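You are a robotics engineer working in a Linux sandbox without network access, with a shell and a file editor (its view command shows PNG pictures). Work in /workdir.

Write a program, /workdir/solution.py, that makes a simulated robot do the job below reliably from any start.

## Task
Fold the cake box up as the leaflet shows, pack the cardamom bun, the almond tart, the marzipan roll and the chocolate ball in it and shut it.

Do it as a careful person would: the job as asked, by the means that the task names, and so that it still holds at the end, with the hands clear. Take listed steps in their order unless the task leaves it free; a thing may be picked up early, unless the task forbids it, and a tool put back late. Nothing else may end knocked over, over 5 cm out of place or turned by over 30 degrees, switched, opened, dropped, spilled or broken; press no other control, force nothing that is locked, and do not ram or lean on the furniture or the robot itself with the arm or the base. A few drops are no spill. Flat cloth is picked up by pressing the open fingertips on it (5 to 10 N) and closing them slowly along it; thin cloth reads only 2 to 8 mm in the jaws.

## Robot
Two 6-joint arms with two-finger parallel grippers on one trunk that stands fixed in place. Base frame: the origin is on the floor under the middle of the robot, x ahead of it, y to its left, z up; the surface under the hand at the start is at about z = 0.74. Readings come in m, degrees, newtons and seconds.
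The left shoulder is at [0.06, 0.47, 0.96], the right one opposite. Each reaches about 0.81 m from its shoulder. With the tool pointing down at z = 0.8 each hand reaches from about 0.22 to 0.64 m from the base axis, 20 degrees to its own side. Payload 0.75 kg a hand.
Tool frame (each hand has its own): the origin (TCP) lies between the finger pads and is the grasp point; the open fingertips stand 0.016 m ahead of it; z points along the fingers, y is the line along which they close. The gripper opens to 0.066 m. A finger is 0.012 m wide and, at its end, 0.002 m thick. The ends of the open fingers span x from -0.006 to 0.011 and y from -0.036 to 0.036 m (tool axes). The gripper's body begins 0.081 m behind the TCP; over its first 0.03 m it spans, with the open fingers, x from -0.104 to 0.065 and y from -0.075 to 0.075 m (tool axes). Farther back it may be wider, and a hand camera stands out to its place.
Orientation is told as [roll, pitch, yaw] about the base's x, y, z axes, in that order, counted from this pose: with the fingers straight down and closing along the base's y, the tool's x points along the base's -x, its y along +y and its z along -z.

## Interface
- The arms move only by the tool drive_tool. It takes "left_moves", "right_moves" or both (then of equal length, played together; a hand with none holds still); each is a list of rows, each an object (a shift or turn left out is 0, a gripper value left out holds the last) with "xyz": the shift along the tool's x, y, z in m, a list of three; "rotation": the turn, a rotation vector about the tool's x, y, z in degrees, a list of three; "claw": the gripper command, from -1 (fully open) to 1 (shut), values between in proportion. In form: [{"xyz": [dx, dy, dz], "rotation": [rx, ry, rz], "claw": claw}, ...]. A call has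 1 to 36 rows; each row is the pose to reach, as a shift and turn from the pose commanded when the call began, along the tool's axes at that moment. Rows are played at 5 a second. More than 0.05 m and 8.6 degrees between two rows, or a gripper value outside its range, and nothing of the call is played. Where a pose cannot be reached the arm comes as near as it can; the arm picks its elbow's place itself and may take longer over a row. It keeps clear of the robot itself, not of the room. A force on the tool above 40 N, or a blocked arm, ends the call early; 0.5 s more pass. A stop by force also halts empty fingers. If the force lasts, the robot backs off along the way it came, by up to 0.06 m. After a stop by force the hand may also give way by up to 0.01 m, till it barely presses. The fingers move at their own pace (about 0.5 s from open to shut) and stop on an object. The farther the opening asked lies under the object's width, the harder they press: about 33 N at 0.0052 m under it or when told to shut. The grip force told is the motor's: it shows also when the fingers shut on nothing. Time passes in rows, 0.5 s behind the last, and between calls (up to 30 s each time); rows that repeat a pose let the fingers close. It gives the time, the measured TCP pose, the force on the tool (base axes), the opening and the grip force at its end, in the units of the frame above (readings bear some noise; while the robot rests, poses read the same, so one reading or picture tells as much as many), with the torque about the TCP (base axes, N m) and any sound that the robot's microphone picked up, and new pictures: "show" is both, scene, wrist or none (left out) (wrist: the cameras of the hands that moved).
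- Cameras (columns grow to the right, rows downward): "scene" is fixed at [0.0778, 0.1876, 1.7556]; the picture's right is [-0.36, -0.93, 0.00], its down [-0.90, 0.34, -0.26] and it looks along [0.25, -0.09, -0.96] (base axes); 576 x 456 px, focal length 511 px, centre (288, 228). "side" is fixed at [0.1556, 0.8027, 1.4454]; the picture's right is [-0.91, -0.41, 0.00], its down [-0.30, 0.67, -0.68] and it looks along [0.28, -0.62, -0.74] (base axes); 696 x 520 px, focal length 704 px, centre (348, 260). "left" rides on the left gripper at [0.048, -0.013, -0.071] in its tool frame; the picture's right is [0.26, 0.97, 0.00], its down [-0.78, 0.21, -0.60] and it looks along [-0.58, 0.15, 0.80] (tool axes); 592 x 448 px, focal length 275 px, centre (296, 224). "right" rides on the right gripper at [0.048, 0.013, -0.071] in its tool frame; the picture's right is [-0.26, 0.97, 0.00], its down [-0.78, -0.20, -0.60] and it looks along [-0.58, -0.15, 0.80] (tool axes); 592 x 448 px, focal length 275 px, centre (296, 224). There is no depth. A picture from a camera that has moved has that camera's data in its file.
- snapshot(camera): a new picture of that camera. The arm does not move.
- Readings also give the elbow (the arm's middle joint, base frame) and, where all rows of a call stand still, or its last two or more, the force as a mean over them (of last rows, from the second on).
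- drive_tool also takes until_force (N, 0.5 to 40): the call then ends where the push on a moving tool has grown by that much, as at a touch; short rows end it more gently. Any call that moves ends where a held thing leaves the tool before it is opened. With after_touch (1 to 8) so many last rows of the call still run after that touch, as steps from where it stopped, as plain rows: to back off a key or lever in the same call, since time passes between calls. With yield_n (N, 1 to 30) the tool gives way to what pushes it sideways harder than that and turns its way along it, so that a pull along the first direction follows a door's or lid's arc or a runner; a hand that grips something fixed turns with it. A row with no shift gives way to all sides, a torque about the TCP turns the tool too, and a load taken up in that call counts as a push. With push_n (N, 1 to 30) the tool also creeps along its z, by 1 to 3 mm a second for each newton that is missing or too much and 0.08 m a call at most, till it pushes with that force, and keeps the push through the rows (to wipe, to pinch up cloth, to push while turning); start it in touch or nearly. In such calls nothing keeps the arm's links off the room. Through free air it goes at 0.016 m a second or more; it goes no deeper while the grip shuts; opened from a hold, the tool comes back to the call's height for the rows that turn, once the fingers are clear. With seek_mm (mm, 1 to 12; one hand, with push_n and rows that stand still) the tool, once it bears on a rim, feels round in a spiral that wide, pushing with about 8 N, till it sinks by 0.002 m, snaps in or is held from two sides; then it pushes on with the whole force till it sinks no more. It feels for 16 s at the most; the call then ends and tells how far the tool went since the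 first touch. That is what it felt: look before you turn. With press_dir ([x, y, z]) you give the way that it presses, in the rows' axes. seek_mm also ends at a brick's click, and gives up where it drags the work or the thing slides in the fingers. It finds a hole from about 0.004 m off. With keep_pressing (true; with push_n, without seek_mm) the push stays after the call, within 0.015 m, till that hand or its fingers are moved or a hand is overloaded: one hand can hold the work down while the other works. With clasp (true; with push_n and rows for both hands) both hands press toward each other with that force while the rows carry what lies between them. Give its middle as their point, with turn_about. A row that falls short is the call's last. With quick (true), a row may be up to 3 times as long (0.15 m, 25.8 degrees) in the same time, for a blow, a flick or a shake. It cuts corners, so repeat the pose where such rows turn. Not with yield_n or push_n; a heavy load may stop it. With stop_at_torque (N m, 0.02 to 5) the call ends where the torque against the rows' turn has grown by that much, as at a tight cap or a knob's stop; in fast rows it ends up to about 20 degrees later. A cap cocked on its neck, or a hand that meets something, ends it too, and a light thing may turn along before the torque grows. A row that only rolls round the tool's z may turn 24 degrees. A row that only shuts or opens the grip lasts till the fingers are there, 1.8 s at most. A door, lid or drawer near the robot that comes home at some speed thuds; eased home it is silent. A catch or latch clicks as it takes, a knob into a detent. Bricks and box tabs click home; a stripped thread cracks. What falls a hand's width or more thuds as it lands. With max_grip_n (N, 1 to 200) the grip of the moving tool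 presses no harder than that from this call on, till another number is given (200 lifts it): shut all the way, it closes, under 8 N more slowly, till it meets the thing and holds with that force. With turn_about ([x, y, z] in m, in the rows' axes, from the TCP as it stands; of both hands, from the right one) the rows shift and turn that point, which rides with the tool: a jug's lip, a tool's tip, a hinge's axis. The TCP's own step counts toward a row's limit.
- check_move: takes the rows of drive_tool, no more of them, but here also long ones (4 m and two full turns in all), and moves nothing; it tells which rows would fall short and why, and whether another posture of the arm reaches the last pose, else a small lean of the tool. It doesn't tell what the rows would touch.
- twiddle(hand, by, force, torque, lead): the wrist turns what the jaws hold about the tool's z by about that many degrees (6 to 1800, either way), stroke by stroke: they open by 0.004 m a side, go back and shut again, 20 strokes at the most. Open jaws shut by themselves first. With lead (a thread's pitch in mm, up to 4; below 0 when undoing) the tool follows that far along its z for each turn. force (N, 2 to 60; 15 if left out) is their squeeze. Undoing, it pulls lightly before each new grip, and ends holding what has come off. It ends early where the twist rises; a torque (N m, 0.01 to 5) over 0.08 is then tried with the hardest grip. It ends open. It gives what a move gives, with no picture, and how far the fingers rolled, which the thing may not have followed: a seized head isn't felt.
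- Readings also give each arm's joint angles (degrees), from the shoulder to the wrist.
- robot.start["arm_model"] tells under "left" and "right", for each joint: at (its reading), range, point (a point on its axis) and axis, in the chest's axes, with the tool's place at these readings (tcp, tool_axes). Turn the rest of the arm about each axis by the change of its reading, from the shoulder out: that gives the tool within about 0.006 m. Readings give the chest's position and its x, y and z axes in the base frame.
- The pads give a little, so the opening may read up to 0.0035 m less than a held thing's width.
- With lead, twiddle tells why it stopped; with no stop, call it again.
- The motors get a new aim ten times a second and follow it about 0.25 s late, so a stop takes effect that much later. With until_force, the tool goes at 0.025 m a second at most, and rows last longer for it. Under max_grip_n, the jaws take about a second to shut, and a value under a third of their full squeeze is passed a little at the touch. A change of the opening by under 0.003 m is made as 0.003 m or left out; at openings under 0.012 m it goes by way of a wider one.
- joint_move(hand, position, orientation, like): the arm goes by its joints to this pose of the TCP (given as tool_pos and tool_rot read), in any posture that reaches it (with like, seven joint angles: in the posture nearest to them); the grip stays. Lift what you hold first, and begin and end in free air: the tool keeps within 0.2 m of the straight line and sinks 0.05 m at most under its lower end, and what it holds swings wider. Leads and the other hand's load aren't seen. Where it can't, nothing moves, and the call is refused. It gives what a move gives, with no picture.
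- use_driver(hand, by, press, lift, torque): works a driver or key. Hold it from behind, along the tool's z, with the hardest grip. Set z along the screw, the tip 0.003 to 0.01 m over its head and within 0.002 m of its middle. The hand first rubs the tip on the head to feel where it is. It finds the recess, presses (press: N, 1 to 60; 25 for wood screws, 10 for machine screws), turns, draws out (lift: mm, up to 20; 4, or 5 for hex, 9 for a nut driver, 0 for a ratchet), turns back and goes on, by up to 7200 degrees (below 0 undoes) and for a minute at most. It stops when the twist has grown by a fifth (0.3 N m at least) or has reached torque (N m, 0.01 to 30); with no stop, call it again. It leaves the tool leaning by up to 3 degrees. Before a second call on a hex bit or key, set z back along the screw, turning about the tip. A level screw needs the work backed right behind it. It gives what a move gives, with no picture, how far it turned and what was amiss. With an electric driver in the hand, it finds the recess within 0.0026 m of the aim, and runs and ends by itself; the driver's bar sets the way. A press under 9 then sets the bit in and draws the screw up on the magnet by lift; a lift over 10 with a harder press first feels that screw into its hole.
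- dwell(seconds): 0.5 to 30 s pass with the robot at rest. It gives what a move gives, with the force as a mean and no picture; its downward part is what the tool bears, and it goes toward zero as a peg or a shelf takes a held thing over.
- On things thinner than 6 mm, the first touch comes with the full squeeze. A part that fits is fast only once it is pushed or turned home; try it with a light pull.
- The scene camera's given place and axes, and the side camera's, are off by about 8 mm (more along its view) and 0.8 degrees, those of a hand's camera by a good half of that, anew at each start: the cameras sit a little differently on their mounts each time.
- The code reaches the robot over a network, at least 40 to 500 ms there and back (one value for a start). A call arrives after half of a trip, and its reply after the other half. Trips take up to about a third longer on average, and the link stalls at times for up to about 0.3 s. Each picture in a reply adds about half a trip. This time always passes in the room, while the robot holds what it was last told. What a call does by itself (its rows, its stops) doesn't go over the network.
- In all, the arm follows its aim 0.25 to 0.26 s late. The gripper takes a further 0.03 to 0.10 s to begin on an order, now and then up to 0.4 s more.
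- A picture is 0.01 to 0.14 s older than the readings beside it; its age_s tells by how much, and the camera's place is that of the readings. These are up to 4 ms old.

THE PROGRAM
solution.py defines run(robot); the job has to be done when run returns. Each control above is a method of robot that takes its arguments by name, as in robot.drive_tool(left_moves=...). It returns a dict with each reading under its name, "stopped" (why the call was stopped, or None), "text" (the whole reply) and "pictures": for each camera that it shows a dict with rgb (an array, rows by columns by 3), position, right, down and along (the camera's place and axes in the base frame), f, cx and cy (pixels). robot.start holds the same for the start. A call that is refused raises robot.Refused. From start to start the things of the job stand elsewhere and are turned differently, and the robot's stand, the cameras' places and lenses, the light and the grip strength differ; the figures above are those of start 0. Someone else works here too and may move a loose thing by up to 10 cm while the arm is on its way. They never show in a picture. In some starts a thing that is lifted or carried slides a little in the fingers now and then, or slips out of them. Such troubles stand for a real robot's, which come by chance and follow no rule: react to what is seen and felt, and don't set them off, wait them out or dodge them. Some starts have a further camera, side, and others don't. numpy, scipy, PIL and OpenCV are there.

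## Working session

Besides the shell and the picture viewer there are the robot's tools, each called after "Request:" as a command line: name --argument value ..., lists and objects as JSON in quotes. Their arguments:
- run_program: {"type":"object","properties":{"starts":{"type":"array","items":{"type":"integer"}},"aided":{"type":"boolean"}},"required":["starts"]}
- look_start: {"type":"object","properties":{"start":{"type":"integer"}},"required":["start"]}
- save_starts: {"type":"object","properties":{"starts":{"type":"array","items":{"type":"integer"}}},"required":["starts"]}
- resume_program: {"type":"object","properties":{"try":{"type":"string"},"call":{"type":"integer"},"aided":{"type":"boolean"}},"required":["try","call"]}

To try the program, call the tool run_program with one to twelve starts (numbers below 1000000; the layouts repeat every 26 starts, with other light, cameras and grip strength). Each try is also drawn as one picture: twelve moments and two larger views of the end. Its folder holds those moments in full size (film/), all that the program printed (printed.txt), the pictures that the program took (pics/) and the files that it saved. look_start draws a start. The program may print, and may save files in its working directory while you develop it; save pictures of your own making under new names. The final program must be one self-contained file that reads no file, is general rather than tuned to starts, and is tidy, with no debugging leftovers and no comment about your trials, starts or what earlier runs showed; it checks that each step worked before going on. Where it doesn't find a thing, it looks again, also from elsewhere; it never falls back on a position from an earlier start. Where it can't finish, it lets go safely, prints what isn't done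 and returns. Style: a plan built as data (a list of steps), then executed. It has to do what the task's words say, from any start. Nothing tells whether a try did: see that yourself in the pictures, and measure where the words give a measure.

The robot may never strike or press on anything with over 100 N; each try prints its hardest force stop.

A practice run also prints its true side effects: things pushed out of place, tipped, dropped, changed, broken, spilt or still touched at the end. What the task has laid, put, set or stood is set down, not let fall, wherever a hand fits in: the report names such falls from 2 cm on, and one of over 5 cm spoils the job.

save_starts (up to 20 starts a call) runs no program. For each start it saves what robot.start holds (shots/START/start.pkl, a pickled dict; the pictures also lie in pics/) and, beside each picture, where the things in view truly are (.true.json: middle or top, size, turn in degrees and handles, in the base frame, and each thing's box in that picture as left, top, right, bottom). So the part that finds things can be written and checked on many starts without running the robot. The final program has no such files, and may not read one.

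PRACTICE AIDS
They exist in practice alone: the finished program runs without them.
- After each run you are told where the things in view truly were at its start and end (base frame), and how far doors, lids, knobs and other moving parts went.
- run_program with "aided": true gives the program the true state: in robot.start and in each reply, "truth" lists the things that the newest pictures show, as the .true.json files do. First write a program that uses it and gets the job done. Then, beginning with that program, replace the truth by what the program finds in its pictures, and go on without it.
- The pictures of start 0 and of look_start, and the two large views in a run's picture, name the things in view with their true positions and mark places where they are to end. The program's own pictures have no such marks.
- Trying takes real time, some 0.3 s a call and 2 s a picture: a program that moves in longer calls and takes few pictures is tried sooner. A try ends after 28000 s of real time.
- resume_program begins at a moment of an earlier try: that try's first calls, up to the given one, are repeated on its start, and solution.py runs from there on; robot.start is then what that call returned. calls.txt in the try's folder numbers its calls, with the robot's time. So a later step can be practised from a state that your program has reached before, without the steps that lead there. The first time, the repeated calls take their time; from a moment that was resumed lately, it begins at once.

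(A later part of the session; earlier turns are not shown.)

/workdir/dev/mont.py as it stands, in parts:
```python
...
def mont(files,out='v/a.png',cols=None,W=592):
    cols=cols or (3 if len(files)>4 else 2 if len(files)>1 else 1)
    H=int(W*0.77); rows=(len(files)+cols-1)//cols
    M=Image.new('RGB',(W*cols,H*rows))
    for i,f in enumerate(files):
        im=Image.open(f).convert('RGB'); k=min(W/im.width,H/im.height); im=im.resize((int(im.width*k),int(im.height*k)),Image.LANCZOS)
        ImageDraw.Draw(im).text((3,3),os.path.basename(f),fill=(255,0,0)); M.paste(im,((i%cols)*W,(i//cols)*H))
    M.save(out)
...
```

```bash
cd /workdir && cat fin/b_box.py; cat dev/ov.py; cat dev/x5.py; cat lgs.sh
```

```text
# ---------------------------------------------------------------------------------- pictures

def white_balance(rgb):
    """Gains that take out a camera's colour cast, from a picture that shows much of the wooden table."""
    colours = cv2.GaussianBlur(rgb.astype('f4'), (0, 0), 1.5).reshape(-1, 3)
    colours = colours[(colours[:, 0] > 90) & (colours[:, 0] < 245)]
    if len(colours) < 5000:
        return np.ones(3, 'f4')
    tints = colours / colours[:, :1]
    wood = tints[tints[:, 2] < 1.15 * np.percentile(tints[:, 2], 10)]
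    return np.float32(np.clip([1, 0.785, 0.54] / np.median(wood, 0), 0.75, 1.25))


class Picture:
    """A picture with its camera's pose, and the maps that the fits read."""

    def __init__(self, camera, data, gains, q=None):
        self.camera, self.q, self.rgb = camera, q, data['rgb']
        self.focal, self.centre = data['f'], np.array([data['cx'], data['cy']]) - 0.5
        self.place = np.array(data['position'], float)
        self.axes = unit([data['right'], data['down'], data['along']]).T
        self.image = image = cv2.GaussianBlur(self.rgb * gains, (0, 0), 0.7)
        bright, blueness = image.max(2), (image[..., 2] + 2) / (image[..., 0] + 2)
        dark = (bright < 0.36 * np.percentile(bright, 97)) & (blueness > 0.68) | (bright < 40)
        square = np.ones((7, 7), 'u1')
        self.robot = cv2.dilate(cv2.morphologyEx(dark.astype('u1'), cv2.MORPH_OPEN, square), square) > 0
        self.wood = (blueness < 0.65) & ~self.robot
        self.tones = np.dstack([np.maximum(image[..., 2] - 0.35 * image[..., 0], 0), blueness])
        self.tones[self.robot] = np.nan

    def project(self, points, place=None, axes=None):
        """Pixels of world points; those behind the camera fall far outside."""
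        seen = (points - (self.place if place is None else place)) @ (self.axes if axes is None else axes)
        depth = seen[..., 2:]
        return np.where(depth > 0.02, self.centre + self.focal * seen[..., :2] / np.maximum(depth, 0.02), -999.0)

    def shows(self, pixels):
        return ((pixels > 3) & (pixels < np.array(self.rgb.shape[1::-1]) - 4)).all(-1)

    def top_view(self, image, grid, height=TABLE):
        """An image of this picture laid out on a level grid of world points."""
        return sample(image, self.project(np.dstack([grid, np.full(grid.shape[:2], height)])))


def sample(image, pixels):
    """The image at a table of pixels, NaN outside it."""
    image, pixels = np.asarray(image, 'f4'), pixels.astype('f4')
    if not pixels.size:
        return np.zeros(pixels.shape[:2] + image.shape[2:], 'f4')
    return np.concatenate([cv2.remap(image, pixels[i:i + 30000], None, cv2.INTER_LINEAR, borderValue=(np.nan,) * 4)
                           for i in range(0, len(pixels), 30000)])


def across(image, pixels, normals, steps):
    return sample(image, pixels[:, None] + normals[:, None] * steps[:, None])


def card_ends(tones, gap):
    """From 0 to 1, how plainly card gives way to wood or to a cut edge along these profiles."""
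    inside, outside = tones[:, :-gap], tones[:, gap:]
    darker = (inside[..., 0] - outside[..., 0]) / (inside[..., 0] + 15) / 0.45
    browner = (inside[..., 1] - outside[..., 1]) / 0.2
    return (0.45 * np.clip(darker, 0, 1) + 0.55 * np.clip(browner, 0, 1)) * (inside[..., 1] > 0.6)


def votes(picture, pixels, normals, offsets, slack, due):
    """Support for outline points moved along their normals by each row of offsets (pixels)."""
    reach = int(min(np.abs(offsets).max(initial=0), 70) + slack) + 1
    ends = card_ends(across(picture.tones, pixels, normals, np.arange(-reach - 2.0, reach + 3)), 4)
    if not ends.size:
        return np.zeros(offsets.shape, 'f4')
    wide = cv2.dilate(np.nan_to_num(ends), np.ones((1, 2 * int(slack) + 1), 'u1'))
    ends = np.where(np.isnan(ends), 0, cv2.blur(wide, (2 * int(slack / 2 + 0.5) + 1, 1)) - 0.25 * due[:, None])
    columns = np.clip(offsets + (reach + 0.5), 0, 2 * reach).astype('i4')
    return ends.astype('f4').ravel()[columns + np.arange(len(ends), dtype='i4') * ends.shape[1]]


def peak_middles(slopes, peaks, steps):
    """The middle of the given peak in each row of slopes, in the measure of steps."""
    near = np.clip(peaks[:, None] + np.arange(-3, 4), 0, len(steps) - 1)
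    weights = np.maximum(np.take_along_axis(slopes, near, 1), 0) ** 2
    return (weights * steps[near]).sum(1) / (weights.sum(1) + 1e-9)


def find_edges(picture, pixels, normals, reach):
    """The nearest edge of card along each normal, whether there is one, and whether the view is clear."""
    steps = np.arange(-reach - 2, reach + 2.01, 0.5)
    tones = across(picture.tones, pixels, normals, steps)
    ends = card_ends(tones, 8)
    slope = np.nan_to_num(tones[:, 3:-5, 0] - tones[:, 5:-3, 0])
    steps, rows = steps[4:-4], np.arange(len(pixels))
    best = (np.nan_to_num(ends) * np.maximum(slope, 0) * np.exp(-0.5 * (steps / reach) ** 2)).argmax(1)
    found = pixels + normals * peak_middles(slope, best, steps)[:, None]
    return found, ends[rows, best] > 0.25, ~np.isnan(ends).any(1)


def shifted(place, axes, change, pivot):
    """A camera's pose after a small shift (m) and turn (rad) about a pivot; takes many at once."""
    turns = Rotation.from_rotvec(change[..., 3:]).as_matrix()
    return pivot + turns @ (place - pivot) + change[..., :3], turns @ axes


# ----------------------------------------------------------------------------- the box's model

Panel = namedtuple('Panel', 'name parent pivot axis outline')


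def box_panels():
    """The blank's panels; each hangs on its parent by a crease, and its outline runs anticlockwise."""
    def whole(half):
        return half + [(-x, y) for x, y in half[::-1]]

    ear = [(94.9, 73.3), (143, 73.3), (143, 113.2), (132.9, 133.5), (94.9, 133.5)]
    wing = [(86.3, 136), (96.3, 138), (105, 143.5), (114, 153), (122, 165), (132.4, 185.5), (132.4, 249.1),
            (88, 266.6), (86.3, 266.6)]
    panels = [
        Panel('floor', None, (0, 0), (0, 0), whole([(91.4, -76.5), (91.4, 76.6)])),
        Panel('front wall', 'floor', (0, -76.5), (-1, 0), whole([(93.3, -129.7), (93.3, -82), (91.8, -76.5)])),
        Panel('wall top', 'front wall', (0, -129.7), (-1, 0), whole([(89, -136.4), (89.2, -129.7)])),
        Panel('inner wall', 'wall top', (0, -136.4), (-1, 0),
              whole([(32.5, -188), (35, -191), (67.3, -191), (69.8, -188), (86.2, -188), (89, -136.4)])),
        Panel('back wall', 'floor', (0, 76.6), (1, 0), whole([(91.8, 76.6), (91.8, 130)])),
        Panel('lid', 'back wall', (0, 130), (1, 0), whole([(86.3, 130), (86.3, 273)])),
        Panel('flap', 'lid', (0, 273), (1, 0), whole([(82.5, 273), (70.8, 318.3)]))]
    for side, sx in (('right', 1), ('left', -1)):
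        def mirrored(outline, sy=1):
            return [(sx * x, sy * y) for x, y in outline][::sx * sy]
        panels += [
            Panel(side + ' side', 'floor', (sx * 91.4, 0), (0, -sx),
                  mirrored([(91.4, -73.3), (144.9, -73.3), (144.9, 73.3), (91.4, 73.3)])),
            Panel(side + ' front ear', side + ' side', (0, -73.3), (-1, 0), mirrored(ear, -1)),
            Panel(side + ' back ear', side + ' side', (0, 73.3), (1, 0), mirrored(ear)),
            Panel(side + ' wing', 'lid', (sx * 86.3, 0), (0, -sx), mirrored(wing))]
    return panels


PANELS = box_panels()
INDEX = {panel.name: i for i, panel in enumerate(PANELS)}
BOUNDS = np.array([[np.min(p.outline, 0), np.max(p.outline, 0)] for p in PANELS]) / 1000
MIDDLE, HALF_THICK = 0.0014, 0.0012

# A state of the box is x, y (mm), yaw and these angles. The inner wall's is shared by the two
# creases beside the wall top.
CREASES = [panel.name for panel in PANELS if panel.name not in ('floor', 'wall top')]
SLOT = {name: 3 + i for i, name in enumerate(CREASES)}


def outline_points(spacing=7):
    """Points on both faces along all edges: panel, place, tangent, face, the panel across a crease or -1."""
    loops = [(i, panel.outline) for i, panel in enumerate(PANELS)]
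    loops += [(0, [(x, -72.3), (x, -68), (x + 36.5, -68), (x + 36.5, -72.3)]) for x in (32.3, -68.8)]
    found = []
    for i, loop in loops:
        creases = [(INDEX[p.parent] if j == i else j, p) for j, p in enumerate(PANELS)
                   if p.parent and i in (j, INDEX[p.parent])]
        for a, b in zip(np.array(loop, float), np.roll(loop, -1, 0)):
            length, tangent = np.linalg.norm(b - a), unit(b - a)
            other = next((j for j, p in creases
                          if all(abs((end - p.pivot) @ p.axis[::-1]) < 0.1 for end in (a, b))), -1)
            count = int(length / spacing + 0.3)
            for k in range(count):
                place = (a + tangent * (1.5 + (length - 3) * (k + 0.5) / count)) / 1000
                for face in (-1, 1) if other < 0 else (-1,):
                    found.append((i, [*place, MIDDLE + face * HALF_THICK], [*tangent, 0], face, other))
    return [np.array(column) for column in zip(*found)]


EDGE_PANEL, EDGE_PLACE, EDGE_TANGENT, EDGE_FACE, EDGE_ACROSS = outline_points()


def edges_on(names):
    """Which outline points lie on these panels or on any that hang on them."""
    found = set(names) | ({'wall top'} if 'inner wall' in names else set())
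    for panel in PANELS:
        if panel.parent in found:
            found.add(panel.name)
    return np.isin(EDGE_PANEL, [INDEX[name] for name in found])


def panel_poses(states):
    """Axes and origins of all panels, for a stack of states."""
    axes = np.empty((len(states), len(PANELS), 3, 3))
    origins = np.empty((len(states), len(PANELS), 3))
    axes[:, 0] = Rotation.from_rotvec(states[:, 2:3] * UP, degrees=True).as_matrix()
    origins[:, 0, :2], origins[:, 0, 2] = states[:, :2] / 1000, TABLE
    for i, panel in enumerate(PANELS[1:], 1):
        shared = panel.name in ('wall top', 'inner wall')
        angles = states[:, SLOT['inner wall']] / 2 if shared else states[:, SLOT[panel.name]]
        fold = Rotation.from_rotvec(angles[:, None] * [*panel.axis, 0], degrees=True).as_matrix()
        pivot, parent = np.array([*np.divide(panel.pivot, 1000), MIDDLE]), INDEX[panel.parent]
        axes[:, i] = axes[:, parent] @ fold
        origins[:, i] = origins[:, parent] + np.einsum('kij,kj->ki', axes[:, parent], pivot - fold @ pivot)
    return axes, origins


def panel_corners(state):
    axes, origins = panel_poses(state[None])
    return [origins[0, i] + np.divide(panel.outline, 1000) @ axes[0, i, :, :2].T for i, panel in enumerate(PANELS)]


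def edge_places(poses, which=slice(None)):
    axes, origins = (part[:, EDGE_PANEL[which]] for part in poses)
    return origins + np.einsum('knij,nj->kni', axes, EDGE_PLACE[which])


def edge_pixels(picture, places, tangents, place=None, axes=None):
    """Pixels of outline points, and their normals pointing off the card."""
    pixels = picture.project(places, place, axes)
    along = unit(picture.project(places + 0.001 * tangents, place, axes) - pixels)
    return pixels, np.stack([-along[..., 1], along[..., 0]], -1)


Outline = namedtuple('Outline', 'row point places tangents due')


def outline_in(picture, states, which=None):
    """The outline points that the picture would show, for each row of states.

    Those on a face turned to the camera are due to show as an edge, unless only more card lies beside them.
    """
    which = np.arange(len(EDGE_PANEL)) if which is None else np.flatnonzero(which)
    axes, origins = poses = panel_poses(states)
    eye = np.einsum('kpji,kpj->kpi', axes, picture.place - origins) - MIDDLE * UP
    panel, other, face = EDGE_PANEL[which], EDGE_ACROSS[which], EDGE_FACE[which]
    facing = eye[:, panel, 2] * face > 0
    cut_shows = ((eye[:, panel] - EDGE_PLACE[which]) * np.cross(EDGE_TANGENT[which], UP)).sum(-1) > 0
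    places = edge_places(poses, which)
    row, column = np.nonzero(np.where(other < 0, facing | cut_shows, facing & (eye[:, other, 2] > 0))
                             & picture.shows(picture.project(places)))
    places, clear, backed = places[row, column], np.ones(len(row), bool), np.zeros(len(row), bool)
    for i, (low, high) in enumerate(BOUNDS):
        local = np.einsum('ni,nij->nj', places - origins[row, i], axes[row, i]) - MIDDLE * UP
        share = local[:, 2] / (local[:, 2] - eye[row, i, 2] + 1e-12)
        cross = (local + share[:, None] * (eye[row, i] - local))[:, :2]
        met = (share < 1) & ((cross > low) & (cross < high)).all(1) & (panel[column] != i)
        clear &= ~(met & (share > 0))
        backed |= met & (other[column] != i)
    due = facing[row, column] & (~backed | cut_shows[row, column] & (other[column] < 0))
    row, column, point = row[clear], column[clear], which[column[clear]]
    tangents = np.einsum('nij,nj->ni', axes[row, panel[column]], EDGE_TANGENT[point]) * face[column, None]
    return Outline(row, point, places[clear], tangents, due[clear])


# --------------------------------------------------------------------------- fitting the box

def search(pictures, state, ranges, shift=0, spin=0, ignore=()):
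    """The best state on a grid: angles of some creases within ranges, and shifts and turns of the box."""
    coarse = max(2.5, shift / 5)
    steps = [np.arange(-round(span / step), round(span / step) + 1) * step
             for span, step in ((shift, coarse), (shift, coarse), (spin, coarse / 2))]
    changes = np.stack(np.meshgrid(*steps), -1).reshape(-1, 3).astype('f4')
    step = {'back wall': 1.5, 'lid': 1.5, 'front wall': 2.0}
    grid = np.meshgrid(*[np.arange(low, high + 0.1, max(step.get(name, 3), (high - low) / 45))
                         for name, (low, high) in ranges.items()])
    states = np.tile(state, (grid[0].size if ranges else 1, 1))
    for name, angles in zip(ranges, grid):
        states[:, SLOT[name]] = angles.ravel()
    moving, known = edges_on(ranges), ~edges_on(ignore)
    seen = outline_in(pictures[0], state[None]).places
    if not len(seen):
        return state
    pivot = np.average(seen, 0, np.linalg.norm(seen - pictures[0].place, axis=1) ** -3)
    score = (-0.02 * np.abs(states - state).sum(1)
             - 2 * ((changes / [shift + 1, shift + 1, spin + 1]) ** 2).sum(1)[:, None])
    for picture in pictures:
        for rows, which in ((states, moving & known), (state[None], ~moving & known)):
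            o = outline_in(picture, rows, which)
            pixels, normals = edge_pixels(picture, o.places, o.tangents)
            nudges = ([0.001, 0, 0], [0, 0.001, 0], np.cross(UP, o.places - pivot) * np.pi / 180)
            slopes = np.array([((picture.project(o.places + d) - pixels) * normals).sum(1) for d in nudges], 'f4')
            slack = 0.0006 * coarse * picture.focal / np.linalg.norm(pivot - picture.place)
            support = np.pad(votes(picture, pixels, normals, changes @ slopes, slack, o.due), ((0, 0), (1, 0)))
            by_row = np.diff(support.cumsum(1)[:, np.searchsorted(o.row, np.arange(len(rows) + 1))])
            score += by_row * (0.5 if picture.q is None else 1)
    change, row = np.unravel_index(score.argmax(), score.shape)
    best, (dx, dy, dyaw) = states[row], changes[change]
    best[:2] = (pivot * 1000 + turn([0, 0, dyaw]) @ ([*best[:2], 0] - pivot * 1000))[:2] + [dx, dy]
    best[2] += dyaw
    return best


Fit = namedtuple('Fit', 'state doubt match edges')


def refine(pictures, state, spread):
    """Least squares on the edges. The first picture sets the frame; the others may sit a little off."""
    prior, count = state.copy(), len(state)
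    slack = [np.repeat([0.0004, 0.002] if i == 0 else [0.0012, 0.003], 3) for i in range(len(pictures))]
    scale = np.concatenate([spread, *slack])
    x = np.zeros(len(scale))
    for reach in (5, 4, 3, 2, 2):
        normal, gradient = np.eye(len(x)), x.copy()
        state = prior + (x * scale)[:count]
        poses = panel_poses(state + np.vstack([np.zeros(count), np.eye(count) * 0.01]))
        expected, matched = [], []
        for i, picture in enumerate(pictures):
            own = slice(count + 6 * i, count + 6 * i + 6)
            changes = (x * scale)[own] + np.vstack([np.zeros(6), np.eye(6) * 1e-5])
            pivot = picture.place if picture.q is not None else np.array([*prior[:2] / 1000, TABLE])
            eyes, axes = shifted(picture.place, picture.axes, changes, pivot)
            o = outline_in(picture, state[None])
            places = edge_places(poses, o.point)
            pixels, normals = edge_pixels(picture, o.places, o.tangents, eyes[0], axes[0])
            found, ok, clear = find_edges(picture, pixels, normals, reach if picture.q is not None else 2)
            slopes = np.zeros((len(x), len(pixels)))
            slopes[:count] = ((picture.project(places[1:], eyes[0], axes[0]) - pixels) * normals).sum(-1) / 0.01
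            slopes[own] = ((picture.project(o.places, eyes[1:, None], axes[1:]) - pixels) * normals).sum(-1) / 1e-5
            slopes *= scale[:, None]
            error = ((pixels - found) * normals).sum(1)
            weight = ok * clear * np.where(o.due, 1, 0.3) / (1 + (error / (0.35 * reach)) ** 2)
            normal += (slopes * weight) @ slopes.T
            gradient += slopes @ (weight * error)
            expected.append(np.sum(o.due & clear))
            matched.append(o.point[o.due & clear & ok & (np.abs(error) < 1.5)])
        x -= np.linalg.solve(normal, gradient)
    doubt = (np.sqrt(np.diag(np.linalg.inv(normal))) * scale)[:count]
    edges = np.bincount(EDGE_PANEL[np.concatenate(matched)], minlength=len(PANELS))
    return Fit(prior + (x * scale)[:count], doubt, len(matched[0]) / max(expected[0], 25), edges)


def fit_box(pictures, state, free=(), shift=10, spin=5):
    """Fit the box to pictures. free: groups of creases that may have moved, each as {name: range}."""
    before, names = state, [name for group in free for name in group]
    if free and len(free[0]) == 1:
        state = search(pictures, state, free[0], shift, spin, [name for name in names if name not in free[0]])
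    else:
        state = search(pictures, state, {}, shift, spin, names)
    for group in free:
        state = search(pictures, state, group)
    spread = np.r_[4, 4, 2, np.where(np.abs(state[3:]) > 2, 1.0, 0.15)]
    spread[[SLOT[name] for name in names]] = 6
    fit = refine(pictures, state, spread)
    unseen = (spread > 5) & (fit.doubt > 3.5)
    fit.state[unseen] = before[unseen]
    return fit


def bare_share(picture, state):
    """How much of the place where the box should be shows the table instead, leaving out where cakes may be."""
    mask = np.zeros(picture.wood.shape, 'u1')
    outlines = [np.round(picture.project(corners)).astype('i4') for corners in panel_corners(state)]
    for outline in outlines:
        cv2.fillPoly(mask, [outline], 1)
    if state[SLOT['front wall']] > 80:
        walls = np.vstack([outlines[INDEX[name]] for name in ('left side', 'right side')])
        cv2.fillConvexPoly(mask, cv2.convexHull(walls), 0)
    mask = cv2.erode(mask, np.ones((5, 5), 'u1')) > 0
    return picture.wood[mask].sum() / max(1000, (~picture.robot)[mask].sum())


def locate_camera(picture, state, pivot, spread):
    """The pose from which a picture shows the flat blank, weights for errors in it, and the share of edges found."""
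    spread, random = np.repeat(spread, 3), np.random.default_rng(0)
    start, change = (picture.place, picture.axes), np.zeros(6)
    picture = copy.copy(picture)
    for width, slack in ((1, 5), (0.5, 4), (0.25, 2.5), (0.1, 1.5), (0, 4), (0, 3), (0, 2)):
        eyes, axes = shifted(*start, change + np.vstack([np.zeros(6), np.diag(spread) / 100]), pivot)
        picture.place, picture.axes = eyes[0], axes[0]
        o = outline_in(picture, state[None], EDGE_FACE > 0)
        pixels, normals = edge_pixels(picture, o.places, o.tangents)
        slopes = ((picture.project(o.places, eyes[1:, None], axes[1:]) - pixels) * normals).sum(-1) * 100
        if width:
            tries = np.vstack([np.zeros(6), random.normal(size=(4000, 6)) * width])
            score = votes(picture, pixels, normals, (tries @ slopes).astype('f4'), slack, o.due).sum(1)
            change += spread * tries[np.argmax(score - ((tries + change / spread) ** 2).sum(1))]
        else:
            found, ok, clear = find_edges(picture, pixels, normals, slack)
            error = ((pixels - found) * normals).sum(1)
            weighed = slopes * ok * clear / (1 + (error / (0.35 * slack)) ** 2)
            change -= spread * np.linalg.solve(np.eye(6) + weighed @ slopes.T, change / spread + weighed @ error)
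    doubt = np.linalg.inv(1e-3 * np.eye(6) + 0.3 * weighed @ slopes.T) * np.outer(spread, spread)
    weights = np.linalg.inv(np.linalg.cholesky(doubt + np.diag(np.repeat([0.0005, 0.003], 3) ** 2)))
    match = np.sum(ok & clear & (np.abs(error) < 1.2)) / max(clear.sum(), 40)
    return *shifted(*start, change, pivot), weights, match


"overlay: python3 dev/ov.py run ck call [call...]  (draws the checkpoint's estimate on those snapshots; 'T' prefix for the truth)"
import sys; A=sys.argv[1:]; __name__='x'
exec(open('/workdir/fin/t_data.py').read())
def shot(run,ck,n):
    D=f'/workdir/runs/{run}'; num=lambda f:int(os.path.basename(f).split('_')[0]); pics=sorted(glob.glob(D+'/pics/*.png'),key=num)
    snaps=[int(l.split()[0]) for l in open(D+'/calls.txt') if l.split()[-1]=='snapshot']; f=pics[snaps.index(n)-len(snaps)]; c=f[:-4].split('_')[-1]; d=loadpic(f); GAIN.update(ck['rig']['gains'])
    if c=='scene': p=Picture(c,d); p.place,p.axes=ck['rig']['scene_pose']; return p
    R=unit([d['right'],d['down'],d['along']]).T@MR[c].T; q=inverse(c,np.array(d['position'])-R@MO[c],R,np.array([0,0,0,0,1.5,0])); return wrist(c,d,q,ck['arms'][c]['calibration'])
def ckp(run,n): return pickle.load(open(f'/workdir/runs/{run}/{n}.ck','rb'))
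def truth(ck): return np.r_[ck['pose'],[sum(ck['truth'].get(tname(k),{'now':0})['now'] for k in [n]+['wall top']*(n=='inner wall')) for n in CREASES]]
if A:
    ck=ckp(A[0],A[1].lstrip('T')); S=truth(ck) if A[1][0]=='T' else ck['job']['box']; ims=[]
    for n in A[2:]:
        p=shot(A[0],ck,int(n)); f=fit_box([p],S,shift=5,spin=2.5); print(n,p.camera,round(f.match,2),(f.state-S)[:3].round(1),f.doubt[:3].round(1),f.edges.sum()); ims.append(draw(p,S))
    sheet(ims,min(3,len(ims)) if len(ims)!=4 else 2)
def dots(p,S,z=2):
    o=outline_in(p,S[None]); px,nm=edge_pixels(p,o.places,o.tangents); found,ok,clear=find_edges(p,px,nm,2); err=np.abs(((px-found)*nm).sum(1))
    im=cv2.resize(np.ascontiguousarray(p.rgb),None,fx=z,fy=z,interpolation=cv2.INTER_CUBIC)
    for (x,y),d,k,c,e in zip((px+.5)*z,o.due,ok,clear,err):
        col=(90,90,90) if not c else ((0,200,0) if k and e<1.5 else (255,0,0)) if d else ((0,200,255) if k and e<1.5 else (255,160,255))
        cv2.circle(im,(int(x),int(y)),2,col,-1)
    return im
COUNT=[0]; CL=[0]
def seed(): return int(abs(P.start['left_tool_pos'][0])*1e4)
_pinch=pinch_up
def pinch_up(job,hinge,squeeze,top):
    COUNT[0]+=1; flip=hinge.name in ('right side','right wing') and (COUNT[0]+seed())%2; before=P.state()[SLOT[hinge.name]]; pose=r0(job.box[:3])
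    _pinch(job,Hinge(job,hinge.name,spin=180) if flip else hinge,squeeze,top)
    log('PIN',short(hinge.name),'S' if flip else '-',squeeze,f'{before:.1f}=>{P.state()[SLOT[hinge.name]]:.1f}',pose)
_clinch=clinch
def clinch(job):
    CL[0]+=1
    if CL[0]>1 or seed()%5: return _clinch(job)
    log('--- SKIP clinch'); aim=raised(job.arms['right'].aim,0)
    job.ease('right',[aim._replace(claw=w) for w in (14,22,22,22,40,66,66)]+[raised(aim,0.1)],hold=1,grip=200)
_lr=lid_rise
def lid_rise(job):
    r=_lr(job); log('  RISE %.1f'%r); return r
UNTIL=3400
# ./lgs.sh nruns width [pattern]: the '---' lines of the last nruns runs
for d in $(ls -d /workdir/runs/* | tail -$1); do echo "## $(basename $d)"; grep -E -- "${3:-^---|^STOP|^CAL}" $d/log.txt | sed -E "s/ +/ /g; s/'//g; s/\[ /[/g; s/\. / /g; s/\.\]/]/g; s/STOP stopped in row/STOP/" | cut -c1-$2; done
```

```bash
cd /workdir && for d in runs/083*; do echo "## $d"; awk '/=== STEP 21/{f=1} f' $d/log.txt | grep -E "FIT|^---|^===|STOP" | cut -c1-200 | head -40; done 2>/dev/null | head -150
```

```text
## runs/083_start157
=== STEP 21 shut the lid 2458 t2877
  FIT 2461 ['r'] 5 match 0.53 -0.7 -4.0 0.6 cpu 0.0
  FIT 2462 ['s'] 5 match 0.69 -0.9 -2.1 0.4 cpu 0.0
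  FIT 2462 ['s'] 30 match 0.66 -0.9 -2.5 0.4 cpu 0.0
  FIT 2508 ['r', 's'] 10 match 1.00 2.3 -1.9 -0.4 cpu 0.3
  FIT 2530 ['r', 's'] 10 match 0.98 -1.7 -0.6 -1.1 cpu 0.3
  FIT 2552 ['r', 's'] 10 match 0.98 -2.0 -0.1 0.1 cpu 0.3
--- FAILED 2552 Failed the flap does not go in shut_lid<run<run<<module><_run_code
  FIT 2560 ['l', 's'] 10 match 1.00 -2.8 1.7 -0.2 cpu 1.8
--- survey<run 2560 t2997 338 112 -8 d 1.5 1.5 -0.6 fw90 iw179 bw87 l89(-3) f90(-15) rs89 rfe90 rbe90(+7) rw90(-3) ls90 lfe90 lbe90(+5) lw88 
  FIT 2563 ['r'] 5 match 0.91 2.0 -1.9 0.1 cpu 0.0
  FIT 2607 ['r', 's'] 10 match 0.98 6.3 -1.1 -0.8 cpu 0.3
  FIT 2623 ['l', 's'] 10 match 1.00 -0.3 1.4 -0.2 cpu 1.7
--- survey<shut_lid 2623 t3109 344 110 -9 d 3.1 1.3 -0.3 fw90 iw186(-6) bw88 l94(-6) f92(-40) rs90 rfe90 rbe96 rw90(-3) ls90 lfe90 lbe92 lw88 
  FIT 2626 ['r'] 5 match 0.84 0.1 -1.0 -0.1 cpu 0.0
  FIT 2672 ['r', 's'] 10 match 1.00 3.2 -1.5 -0.8 cpu 0.3
  FIT 2694 ['r', 's'] 10 match 0.98 -2.6 -0.7 -0.4 cpu 0.3
  FIT 2718 ['r', 's'] 10 match 0.98 -3.1 -0.6 -0.6 cpu 0.3
--- FAILED 2718 Failed the flap does not go in shut_lid<run<run<<module><_run_code
  FIT 2726 ['l', 's'] 10 match 1.00 0.6 1.1 0.1 cpu 2.1
--- survey<run 2726 t3235 342 111 -10 d 4.1 1.4 -0.4 fw90 iw179 bw88 l91 f88(-16) rs90 rfe90 rbe91(+5) rw90(-3) ls90 lfe90 lbe90(+4) lw88 
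=== end None 2726 t3235 342 111 -10 d 4.1 1.4 -0.4 fw90 iw179 bw88 l91 f88(-16) rs90 rfe90 rbe91(+5) rw90(-3) ls90 lfe90 lbe90(+4) lw88 
=== cpu 54 mem 282560
## runs/083_start158
=== STEP 21 shut the lid 1789 t2276
  FIT 1792 ['r'] 5 match 0.52 -0.7 -4.0 -0.9 cpu 0.0
  FIT 1793 ['s'] 5 match 0.83 -0.0 -3.6 -0.9 cpu 0.0
  FIT 1793 ['s'] 30 match 0.83 0.0 -3.5 -0.9 cpu 0.0
STOP 1811 stopped in row 5 (left hand): the force on the tool passed its limit a
STOP 1813 stopped in row 4 (left hand): the force on the tool passed its limit a
STOP 1817 stopped in row 8 (left hand): the force on the tool passed its limit a
--- FAILED 1835 Failed the lid does not go down lower<tuck_flap<<genexpr><shut_lid<run
  FIT 1841 ['l', 's'] 10 match 0.63 10.7 -2.0 0.8 cpu 1.8
  FIT 1841 ['l', 's'] 30 match 0.13 10.6 32.4 9.2 cpu 1.9
--- survey<run 1841 t2346 350 68 -3 d -3.6 46.2 -0.4 fw90 iw179 bw40(+6) l6(+32) f42(+54) rs90 rfe90 rbe98 rw87(-4) ls89 lfe90 lbe96 lw82 
  FIT 1844 ['r'] 5 match 0.16 1.8 -5.5 -0.5 cpu 0.0
  FIT 1845 ['s'] 5 match 0.17 0.6 1.6 4.8 cpu 0.0
  FIT 1845 ['s'] 30 match 0.21 5.4 20.6 6.6 cpu 0.0
--- FAILED 1845 Moved the box has been moved make_sure<glance<tip_lid_over<shut_lid<run
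  FIT 1851 ['l', 's'] 10 match 0.06 -0.3 -11.0 5.6 cpu 0.1
  FIT 1851 ['l', 's'] 30 match 0.04 1.3 -11.9 7.3 cpu 0.1
--- FAILED 1863 Failed the box is nowhere to be seen find<look<survey<run<run
  FIT 1866 ['r'] 5 match 0.15 -4.0 -7.6 -1.6 cpu 0.0
  FIT 1867 ['s'] 5 match 0.16 0.6 -2.3 5.1 cpu 0.0
  FIT 1867 ['s'] 30 match 0.21 5.4 20.7 6.5 cpu 0.0
--- FAILED 1867 Moved the box has been moved make_sure<glance<tip_lid_over<shut_lid<run
  FIT 1873 ['l', 's'] 10 match 0.05 1.0 -9.9 7.1 cpu 0.0
  FIT 1873 ['l', 's'] 30 match 0.08 1.4 -11.1 7.5 cpu 0.0
--- FAILED 1885 Failed the box is nowhere to be seen find<look<survey<run<run
  FIT 1888 ['r'] 5 match 0.14 -4.0 -8.2 -1.7 cpu 0.0
  FIT 1889 ['s'] 5 match 0.15 0.6 -0.2 5.1 cpu 0.0
  FIT 1889 ['s'] 30 match 0.20 5.4 20.6 6.6 cpu 0.0
--- FAILED 1889 Moved the box has been moved make_sure<glance<tip_lid_over<shut_lid<run
  FIT 1895 ['l', 's'] 10 match 0.06 -0.8 -10.5 5.5 cpu 0.0
  FIT 1895 ['l', 's'] 30 match 0.10 1.1 -11.1 7.2 cpu 0.0
--- FAILED 1907 Failed the box is nowhere to be seen find<look<survey<run<run
=== end the box has been moved 1907 t2459 367 42 12 d -20.5 72.6 -15.4 fw90 iw179 bw44(+3) l19(+18) f42(+54) rs90 rfe90 rbe98 rw87(-4) ls89 lfe90 lbe96 lw76(+5) 
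=== cpu 45 mem 302504
## runs/083_start160
=== STEP 21 shut the lid 1676 t1817
  FIT 1679 ['r'] 5 match 0.51 -0.8 -3.2 0.1 cpu 0.0
  FIT 1680 ['s'] 5 match 0.80 -0.8 -3.1 -0.4 cpu 0.0
  FIT 1680 ['s'] 30 match 0.80 -0.8 -3.1 -0.4 cpu 0.0
  FIT 1724 ['r', 's'] 10 match 0.97 3.3 -1.4 -0.1 cpu 0.2
  FIT 1740 ['l', 's'] 10 match 1.00 1.3 -0.4 -0.1 cpu 1.7
--- survey<shut_lid 1740 t1918 344 112 -5 d -1.5 -3.0 -0.0 fw90 iw180 bw88 l94 f84(-52) rs90 rfe90 rbe94 rw89 ls90 lfe90 lbe91 lw88(-5) 
=== end None 1740 t1918 344 112 -5 d -1.5 -3.0 -0.0 fw90 iw180 bw88 l94 f84(-52) rs90 rfe90 rbe94 rw89 ls90 lfe90 lbe91 lw88(-5) 
=== cpu 37 mem 274048
## runs/083_start161
=== STEP 21 shut the lid 1744 t1911
  FIT 1747 ['r'] 5 match 0.51 -0.9 -3.5 -0.7 cpu 0.0
  FIT 1748 ['s'] 5 match 0.69 -0.7 -4.6 -1.0 cpu 0.0
  FIT 1748 ['s'] 30 match 0.57 -1.1 -4.4 -0.8 cpu 0.0
  FIT 1792 ['r', 's'] 10 match 0.98 4.0 -1.9 -0.1 cpu 0.3
  FIT 1808 ['l', 's'] 10 match 0.94 0.3 -0.5 -0.2 cpu 1.7
--- survey<shut_lid 1808 t2011 343 116 -6 d -3.6 -2.7 -0.1 fw90 iw186(-4) bw88 l94 f85 rs90(+3) rfe90 rbe95 rw90 ls90 lfe90 lbe95 lw88 
=== end None 1808 t2011 343 116 -6 d -3.6 -2.7 -0.1 fw90 iw186(-4) bw88 l94 f85 rs90(+3) rfe90 rbe95 rw90 ls90 lfe90 lbe95 lw88 
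=== cpu 37 mem 278016
## runs/083_start163
=== STEP 21 shut the lid 1815 t1681
  FIT 1818 ['r'] 5 match 0.51 -0.8 -0.3 0.1 cpu 0.0
  FIT 1819 ['s'] 5 match 0.68 -1.8 -1.9 0.0 cpu 0.0
  FIT 1819 ['s'] 30 match 0.79 -1.1 -2.3 -0.2 cpu 0.0
  FIT 1863 ['r', 's'] 10 match 0.95 4.0 -1.6 -0.0 cpu 0.2
  FIT 1885 ['r', 's'] 10 match 0.98 -0.9 -0.7 -0.1 cpu 0.3
  FIT 1909 ['r', 's'] 10 match 0.84 -2.1 -0.6 -0.0 cpu 0.2
--- FAILED 1909 Failed the flap does not go in shut_lid<run<run<<module><_run_code
  FIT 1917 ['l', 's'] 10 match 1.00 -0.8 0.6 0.1 cpu 1.5
--- survey<run 1917 t1774 338 111 -5 d 1.5 0.9 -0.0 fw90 iw179 bw88 l89(-3) f90(-20) rs90 rfe90 rbe91(+3) rw88(-4) ls90(+3) lfe90 lbe94 lw88(-4) 
  FIT 1920 ['r'] 5 match 0.86 0.8 -0.1 -0.2 cpu 0.0
  FIT 1966 ['r', 's'] 10 match 0.82 5.3 -1.3 -0.4 cpu 0.3
  FIT 1982 ['l', 's'] 10 match 0.94 -0.6 -0.3 0.0 cpu 1.5
--- survey<shut_lid 1982 t1871 344 110 -5 d 1.4 0.9 -0.2 fw90 iw180 bw89 l94 f85(-31) rs90 rfe90 rbe94 rw88(-3) ls90(+3) lfe90 lbe94 lw88(-3) 
=== end None 1982 t1871 344 110 -5 d 1.4 0.9 -0.2 fw90 iw180 bw89 l94 f85(-31) rs90 rfe90 rbe94 rw88(-3) ls90(+3) lfe90 lbe94 lw88(-3) 
=== cpu 41 mem 285784
## runs/083_start166
## runs/083_start167
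=== STEP 21 shut the lid 2816 t2597
  FIT 2819 ['r'] 5 match 0.57 -0.6 -3.2 -0.3 cpu 0.0
  FIT 2820 ['s'] 5 match 0.80 -0.5 -3.5 -0.6 cpu 0.0
  FIT 2820 ['s'] 30 match 0.79 -0.4 -3.1 -0.5 cpu 0.0
  FIT 2864 ['r', 's'] 10 match 0.98 2.8 -4.9 0.2 cpu 0.3
  FIT 2886 ['r', 's'] 10 match 0.99 -1.0 -6.0 0.4 cpu 0.3
  FIT 2908 ['r', 's'] 10 match 0.98 -2.1 -5.5 -0.1 cpu 0.3
--- FAILED 2908 Failed the flap does not go in shut_lid<run<run<<module><_run_code
  FIT 2916 ['l', 's'] 10 match 1.00 1.1 -0.5 -0.1 cpu 1.7
--- survey<run 2916 t2689 341 104 -4 d -2.1 -0.3 -0.2 fw90 iw179 bw51 l50 f28 rs89 rfe90 rbe90(+5) rw90 ls89 lfe90 lbe88(+6) lw90 
  FIT 2919 ['r'] 5 match 0.58 -1.4 0.0 0.1 cpu 0.0
  FIT 2920 ['s'] 5 match 0.69 0.7 0.4 -0.2 cpu 0.0
  FIT 2920 ['s'] 30 match 0.72 0.7 0.1 -0.2 cpu 0.0
  FIT 2964 ['r', 's'] 10 match 0.96 -2.2 -6.0 -0.1 cpu 0.3
  FIT 2986 ['r', 's'] 10 match 0.99 -0.8 -5.6 0.7 cpu 0.2
  FIT 3006 ['r', 's'] 10 match 0.98 -0.2 -5.0 0.7 cpu 0.2
--- FAILED 3006 Failed the flap does not go in shut_lid<run<run<<module><_run_code
  FIT 3014 ['l', 's'] 10 match 1.00 1.3 -0.3 -0.2 cpu 1.7
--- survey<run 3014 t2786 339 92 -2 d -2.3 -0.3 -0.3 fw90 iw179 bw52 l51 f26 rs89 rfe90 rbe89(+5) rw90 ls89 lfe90 lbe88(+6) lw90 
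  FIT 3017 ['r'] 5 match 0.55 -1.5 -0.1 0.4 cpu 0.0
  FIT 3018 ['s'] 5 match 0.75 -0.1 0.6 -0.5 cpu 0.0
  FIT 3018 ['s'] 30 match 0.74 -0.4 0.7 -0.7 cpu 0.0
  FIT 3062 ['r', 's'] 10 match 1.00 -0.5 -5.1 0.0 cpu 0.3
  FIT 3084 ['r', 's'] 10 match 0.99 -0.4 -4.4 0.6 cpu 0.3
  FIT 3104 ['r', 's'] 10 match 0.99 -0.2 -5.5 -0.2 cpu 0.3
--- FAILED 3104 Failed the flap does not go in shut_lid<run<run<<module><_run_code
  FIT 3112 ['l', 's'] 10 match 1.00 1.9 -0.5 0.1 cpu 1.7
--- survey<run 3112 t2882 340 83 -2 d -1.6 -0.2 -0.1 fw90 iw179 bw52 l52 f27 rs89 rfe90 rbe89(+6) rw90 ls89 lfe90 lbe88(+5) lw90 
  FIT 3115 ['r'] 5 match 0.59 -1.6 -0.2 0.2 cpu 0.0
  FIT 3116 ['s'] 5 match 0.74 0.0 0.5 -0.3 cpu 0.0
  FIT 3116 ['s'] 30 match 0.73 0.2 0.5 -0.2 cpu 0.0
  FIT 3160 ['r', 's'] 10 match 0.99 -2.7 -4.8 -0.0 cpu 0.3
STOP 3178 stopped in row 3 (right hand): the held thing left the tool; the comma
  FIT 3184 ['r', 's'] 10 match 1.00 0.6 -5.9 1.9 cpu 0.3
  FIT 3206 ['r', 's'] 10 match 0.99 0.3 -4.2 0.9 cpu 0.3
--- FAILED 3206 Failed the flap does not go in shut_lid<run<run<<module><_run_code
  FIT 3214 ['l', 's'] 10 match 0.98 1.7 -0.3 -0.1 cpu 2.0
--- survey<run 3214 t2982 341 70 1 d -2.5 -0.4 -0.2 fw90 iw179 bw52 l52 f27 rs89 rfe90 rbe89(+6) rw90 ls89 lfe90 lbe88(+5) lw90 
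=== end the flap does not go in 3214 t2982 341 70 1 d -2.5 -0.4 -0.2 fw90 iw179 bw52 l52 f27 rs89 rfe90 rbe89(+6) rw90 ls89 lfe90 lbe88(+5) lw90 
=== cpu 61 mem 292212
## runs/083_start171
## runs/083_start173
## runs/083_start175
=== STEP 21 shut the lid 2104 t2275
  FIT 2107 ['r'] 5 match 0.53 0.1 -2.8 -0.2 cpu 0.0
  FIT 2108 ['s'] 5 match 0.79 -0.5 -0.8 -0.4 cpu 0.0
  FIT 2108 ['s'] 30 match 0.79 -0.5 -0.8 -0.4 cpu 0.0
  FIT 2152 ['r', 's'] 10 match 0.70 4.0 -1.7 -0.3 cpu 0.3
  FIT 2174 ['r', 's'] 10 match 0.98 -2.6 1.4 -0.3 cpu 0.2
  FIT 2190 ['l', 's'] 10 match 0.87 -0.7 0.0 -0.1 cpu 1.4
--- survey<shut_lid 2190 t2395 346 117 -4 d -2.8 -1.0 -0.4 fw90 iw183(-3) bw88 l95 f91(-20) rs90(+3) rfe90 rbe91(+5) rw90(-4) ls90 lfe90 lbe90(+4) lw88 
=== end None 2190 t2395 346 117 -4 d -2.8 -1.0 -0.4 fw90 iw183(-3) bw88 l95 f91(-20) rs90(+3) rfe90 rbe91(+5) rw90(-4) ls90 lfe90 lbe90(+4) lw88 
```

```bash
cd /workdir && cat fin/t_data.py; cat dev/pic.py
```

```text
"dataset: for each checkpoint the last wrist picture, the scene picture and the truth"
import sys,glob,os,json,pickle,re
sys.path.insert(0,'/workdir/fin')
exec(open('/workdir/fin/a_geom.py').read()+open('/workdir/fin/b_box.py').read()+open('/workdir/fin/c_arm.py').read()+open('/workdir/fin/d_find.py').read())
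from PIL import Image
MO={'left':np.array([48.15,-12.66,-70.75])/1000,'right':np.array([48.15,12.66,-70.75])/1000}
MR={h:Rotation.from_matrix(np.array([[0.256*s,0.9667,0],[-0.7755,0.2054*s,-0.597],[-0.5771,0.1528*s,0.8023]]).T).as_matrix() for h,s in (('left',1),('right',-1))}
def loadpic(f):
    d=json.load(open(f[:-4]+'.json')); d['rgb']=np.array(Image.open(f).convert('RGB')); return d
_P=Picture
GAIN={}
def Picture(c,d,q=None):
    return _P(c,d,GAIN.get(c,white_balance(d['rgb'])),q)
def gains(run):
    for c in ('scene','left','right'): GAIN[c]=white_balance(loadpic(sorted(glob.glob(f'/workdir/runs/{run}/pics/*_{c}.png'),key=lambda f:int(os.path.basename(f).split('_')[0]))[0])['rgb'])
def tname(n): return 'cake box '+{'flap':'lid flap','right wing':'right lid wing','left wing':'left lid wing'}.get(n,n)
def state_of(ck):
    T=ck['truth']; return np.r_[ck['c'][:2]*1000,turn_of(ck['B'])[2],[sum(T.get(tname(k),{'now':0})['now'] for k in [n]+['wall top']*(n=='inner wall')) for n in CREASES]]
def wrist(h,d,q,x):
    p=Picture(h,d,q); tp,tR=forward(h,q+joint_errors(x,q)); p.place=tp+tR@(MO[h]+x[:3]); p.axes=tR@cv2.Rodrigues(np.array(x[3:6]))[0]@MR[h]; return p
def items(run):
    gains(run); D=f'/workdir/runs/{run}'; calls=[l.split() for l in open(D+'/calls.txt')]; snaps=[int(c[0]) for c in calls if c[-1]=='snapshot']
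    pics=sorted(glob.glob(D+'/pics/*.png'),key=lambda f:int(os.path.basename(f).split('_')[0])); J=[json.load(open(f[:-4]+'.json')) for f in pics]
    num=lambda f:int(os.path.basename(f).split('_')[0]); off=max(num(p) for p in pics if p.endswith('scene.png'))-snaps[-1]
    for f in sorted(glob.glob(D+'/*[0-9].ck'),key=lambda f:int(os.path.basename(f)[:-3])):
        ck=pickle.load(open(f,'rb')); out=None
        for h in ('left','right'):
            q=ck['arm'][h]['qm']; tp,tR=forward(h,q); o=tp+tR@MO[h]
            c=[i for i,(p,j) in enumerate(zip(pics,J)) if p.endswith(h+'.png') and np.linalg.norm(o-j['position'])<.0025 and np.linalg.norm((tR@MR[h])[:,2]-j['along'])<.012 and i+1<len(pics) and pics[i+1].endswith('scene.png') and abs(num(p)-ck['n']-off)<30]
            if c and out is None: out=(h,min(c,key=lambda i:abs(num(pics[i])+1-ck['n']-off)))
        yield ck,(out and (out[0],pics[out[1]],pics[out[1]+1]))
def draw(p,state,k=1,col=(255,0,0)):
    im=cv2.resize(p.rgb,None,fx=k,fy=k); o=outline_in(p,state[None])
    for (u,v),d in zip(p.project(o.places),o.due): cv2.circle(im,(int((u+.5)*k),int((v+.5)*k)),1,col if d else (0,0,255),-1)
    return im
def scene_pose(start):
    p=Picture('scene',loadpic(f'/workdir/runs/062_start{start}/pics/003_scene.png'))
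    b=[t for f in glob.glob(f'/workdir/shots/{start%26}/pics/*.true.json') for t in (lambda d:d if isinstance(d,list) else d['things'])(json.load(open(f))) if t['name']=='cake box'][0]
    S=np.zeros(16); S[:3]=[b['centre'][0]*1000,b['centre'][1]*1000,b['yaw']]
    o,R,_,m=locate_camera(p,S,np.array([*b['centre'][:2],TABLE]),(.012,.012)); print('scene',m); return o,R
def sheet(ims,cols=3,n=9):
    ims=[cv2.resize(i,(592,448)) for i in ims[:n]]; ims+=[ims[0]*0]*(-len(ims)%cols); Image.fromarray(np.vstack([np.hstack(ims[i:i+cols]) for i in range(0,len(ims),cols)])).save('/workdir/v/a.png')
if __name__=='__main__':
    for r in ('062_start28','062_start45','062_start48','071_start48','070_start45'):
        I=list(items(r)); print(r,len(I),sum(bool(b) for a,b in I))
"python3 dev/pic.py run call...: montage of those snapshots"
import sys,glob,os; sys.path.insert(0,'/workdir/dev'); from mont import mont
D=f'/workdir/runs/{sys.argv[1]}'; pics=sorted(glob.glob(D+'/pics/*.png'),key=lambda f:int(os.path.basename(f).split('_')[0]))
snaps=[int(l.split()[0]) for l in open(D+'/calls.txt') if l.split()[-1]=='snapshot']
mont([pics[min(range(len(snaps)),key=lambda i:abs(snaps[i]-int(n)))-len(snaps)] for n in sys.argv[2:]],'/workdir/v/a.png',W=int(os.environ.get('W',500)))
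```

```bash
cd /workdir && python3 - <<'E'
import sys,glob,os; sys.path.insert(0,'/workdir/dev'); from mont import mont
def f(run,n):
    D=f'/workdir/runs/{run}'; pics=sorted(glob.glob(D+'/pics/*.png'),key=lambda f:int(os.path.basename(f).split('_')[0]))
    snaps=[int(l.split()[0]) for l in open(D+'/calls.txt') if l.split()[-1]=='snapshot']
    return pics[snaps.index(n)-len(snaps)]
mont([f('083_start167',2863),f('083_start167',2864),f('083_start157',2507),f('083_start157',2508),f('083_start163',1862),f('083_start175',2151)],'/workdir/v/a.png',W=592)
E
```

```text
(no output)
```

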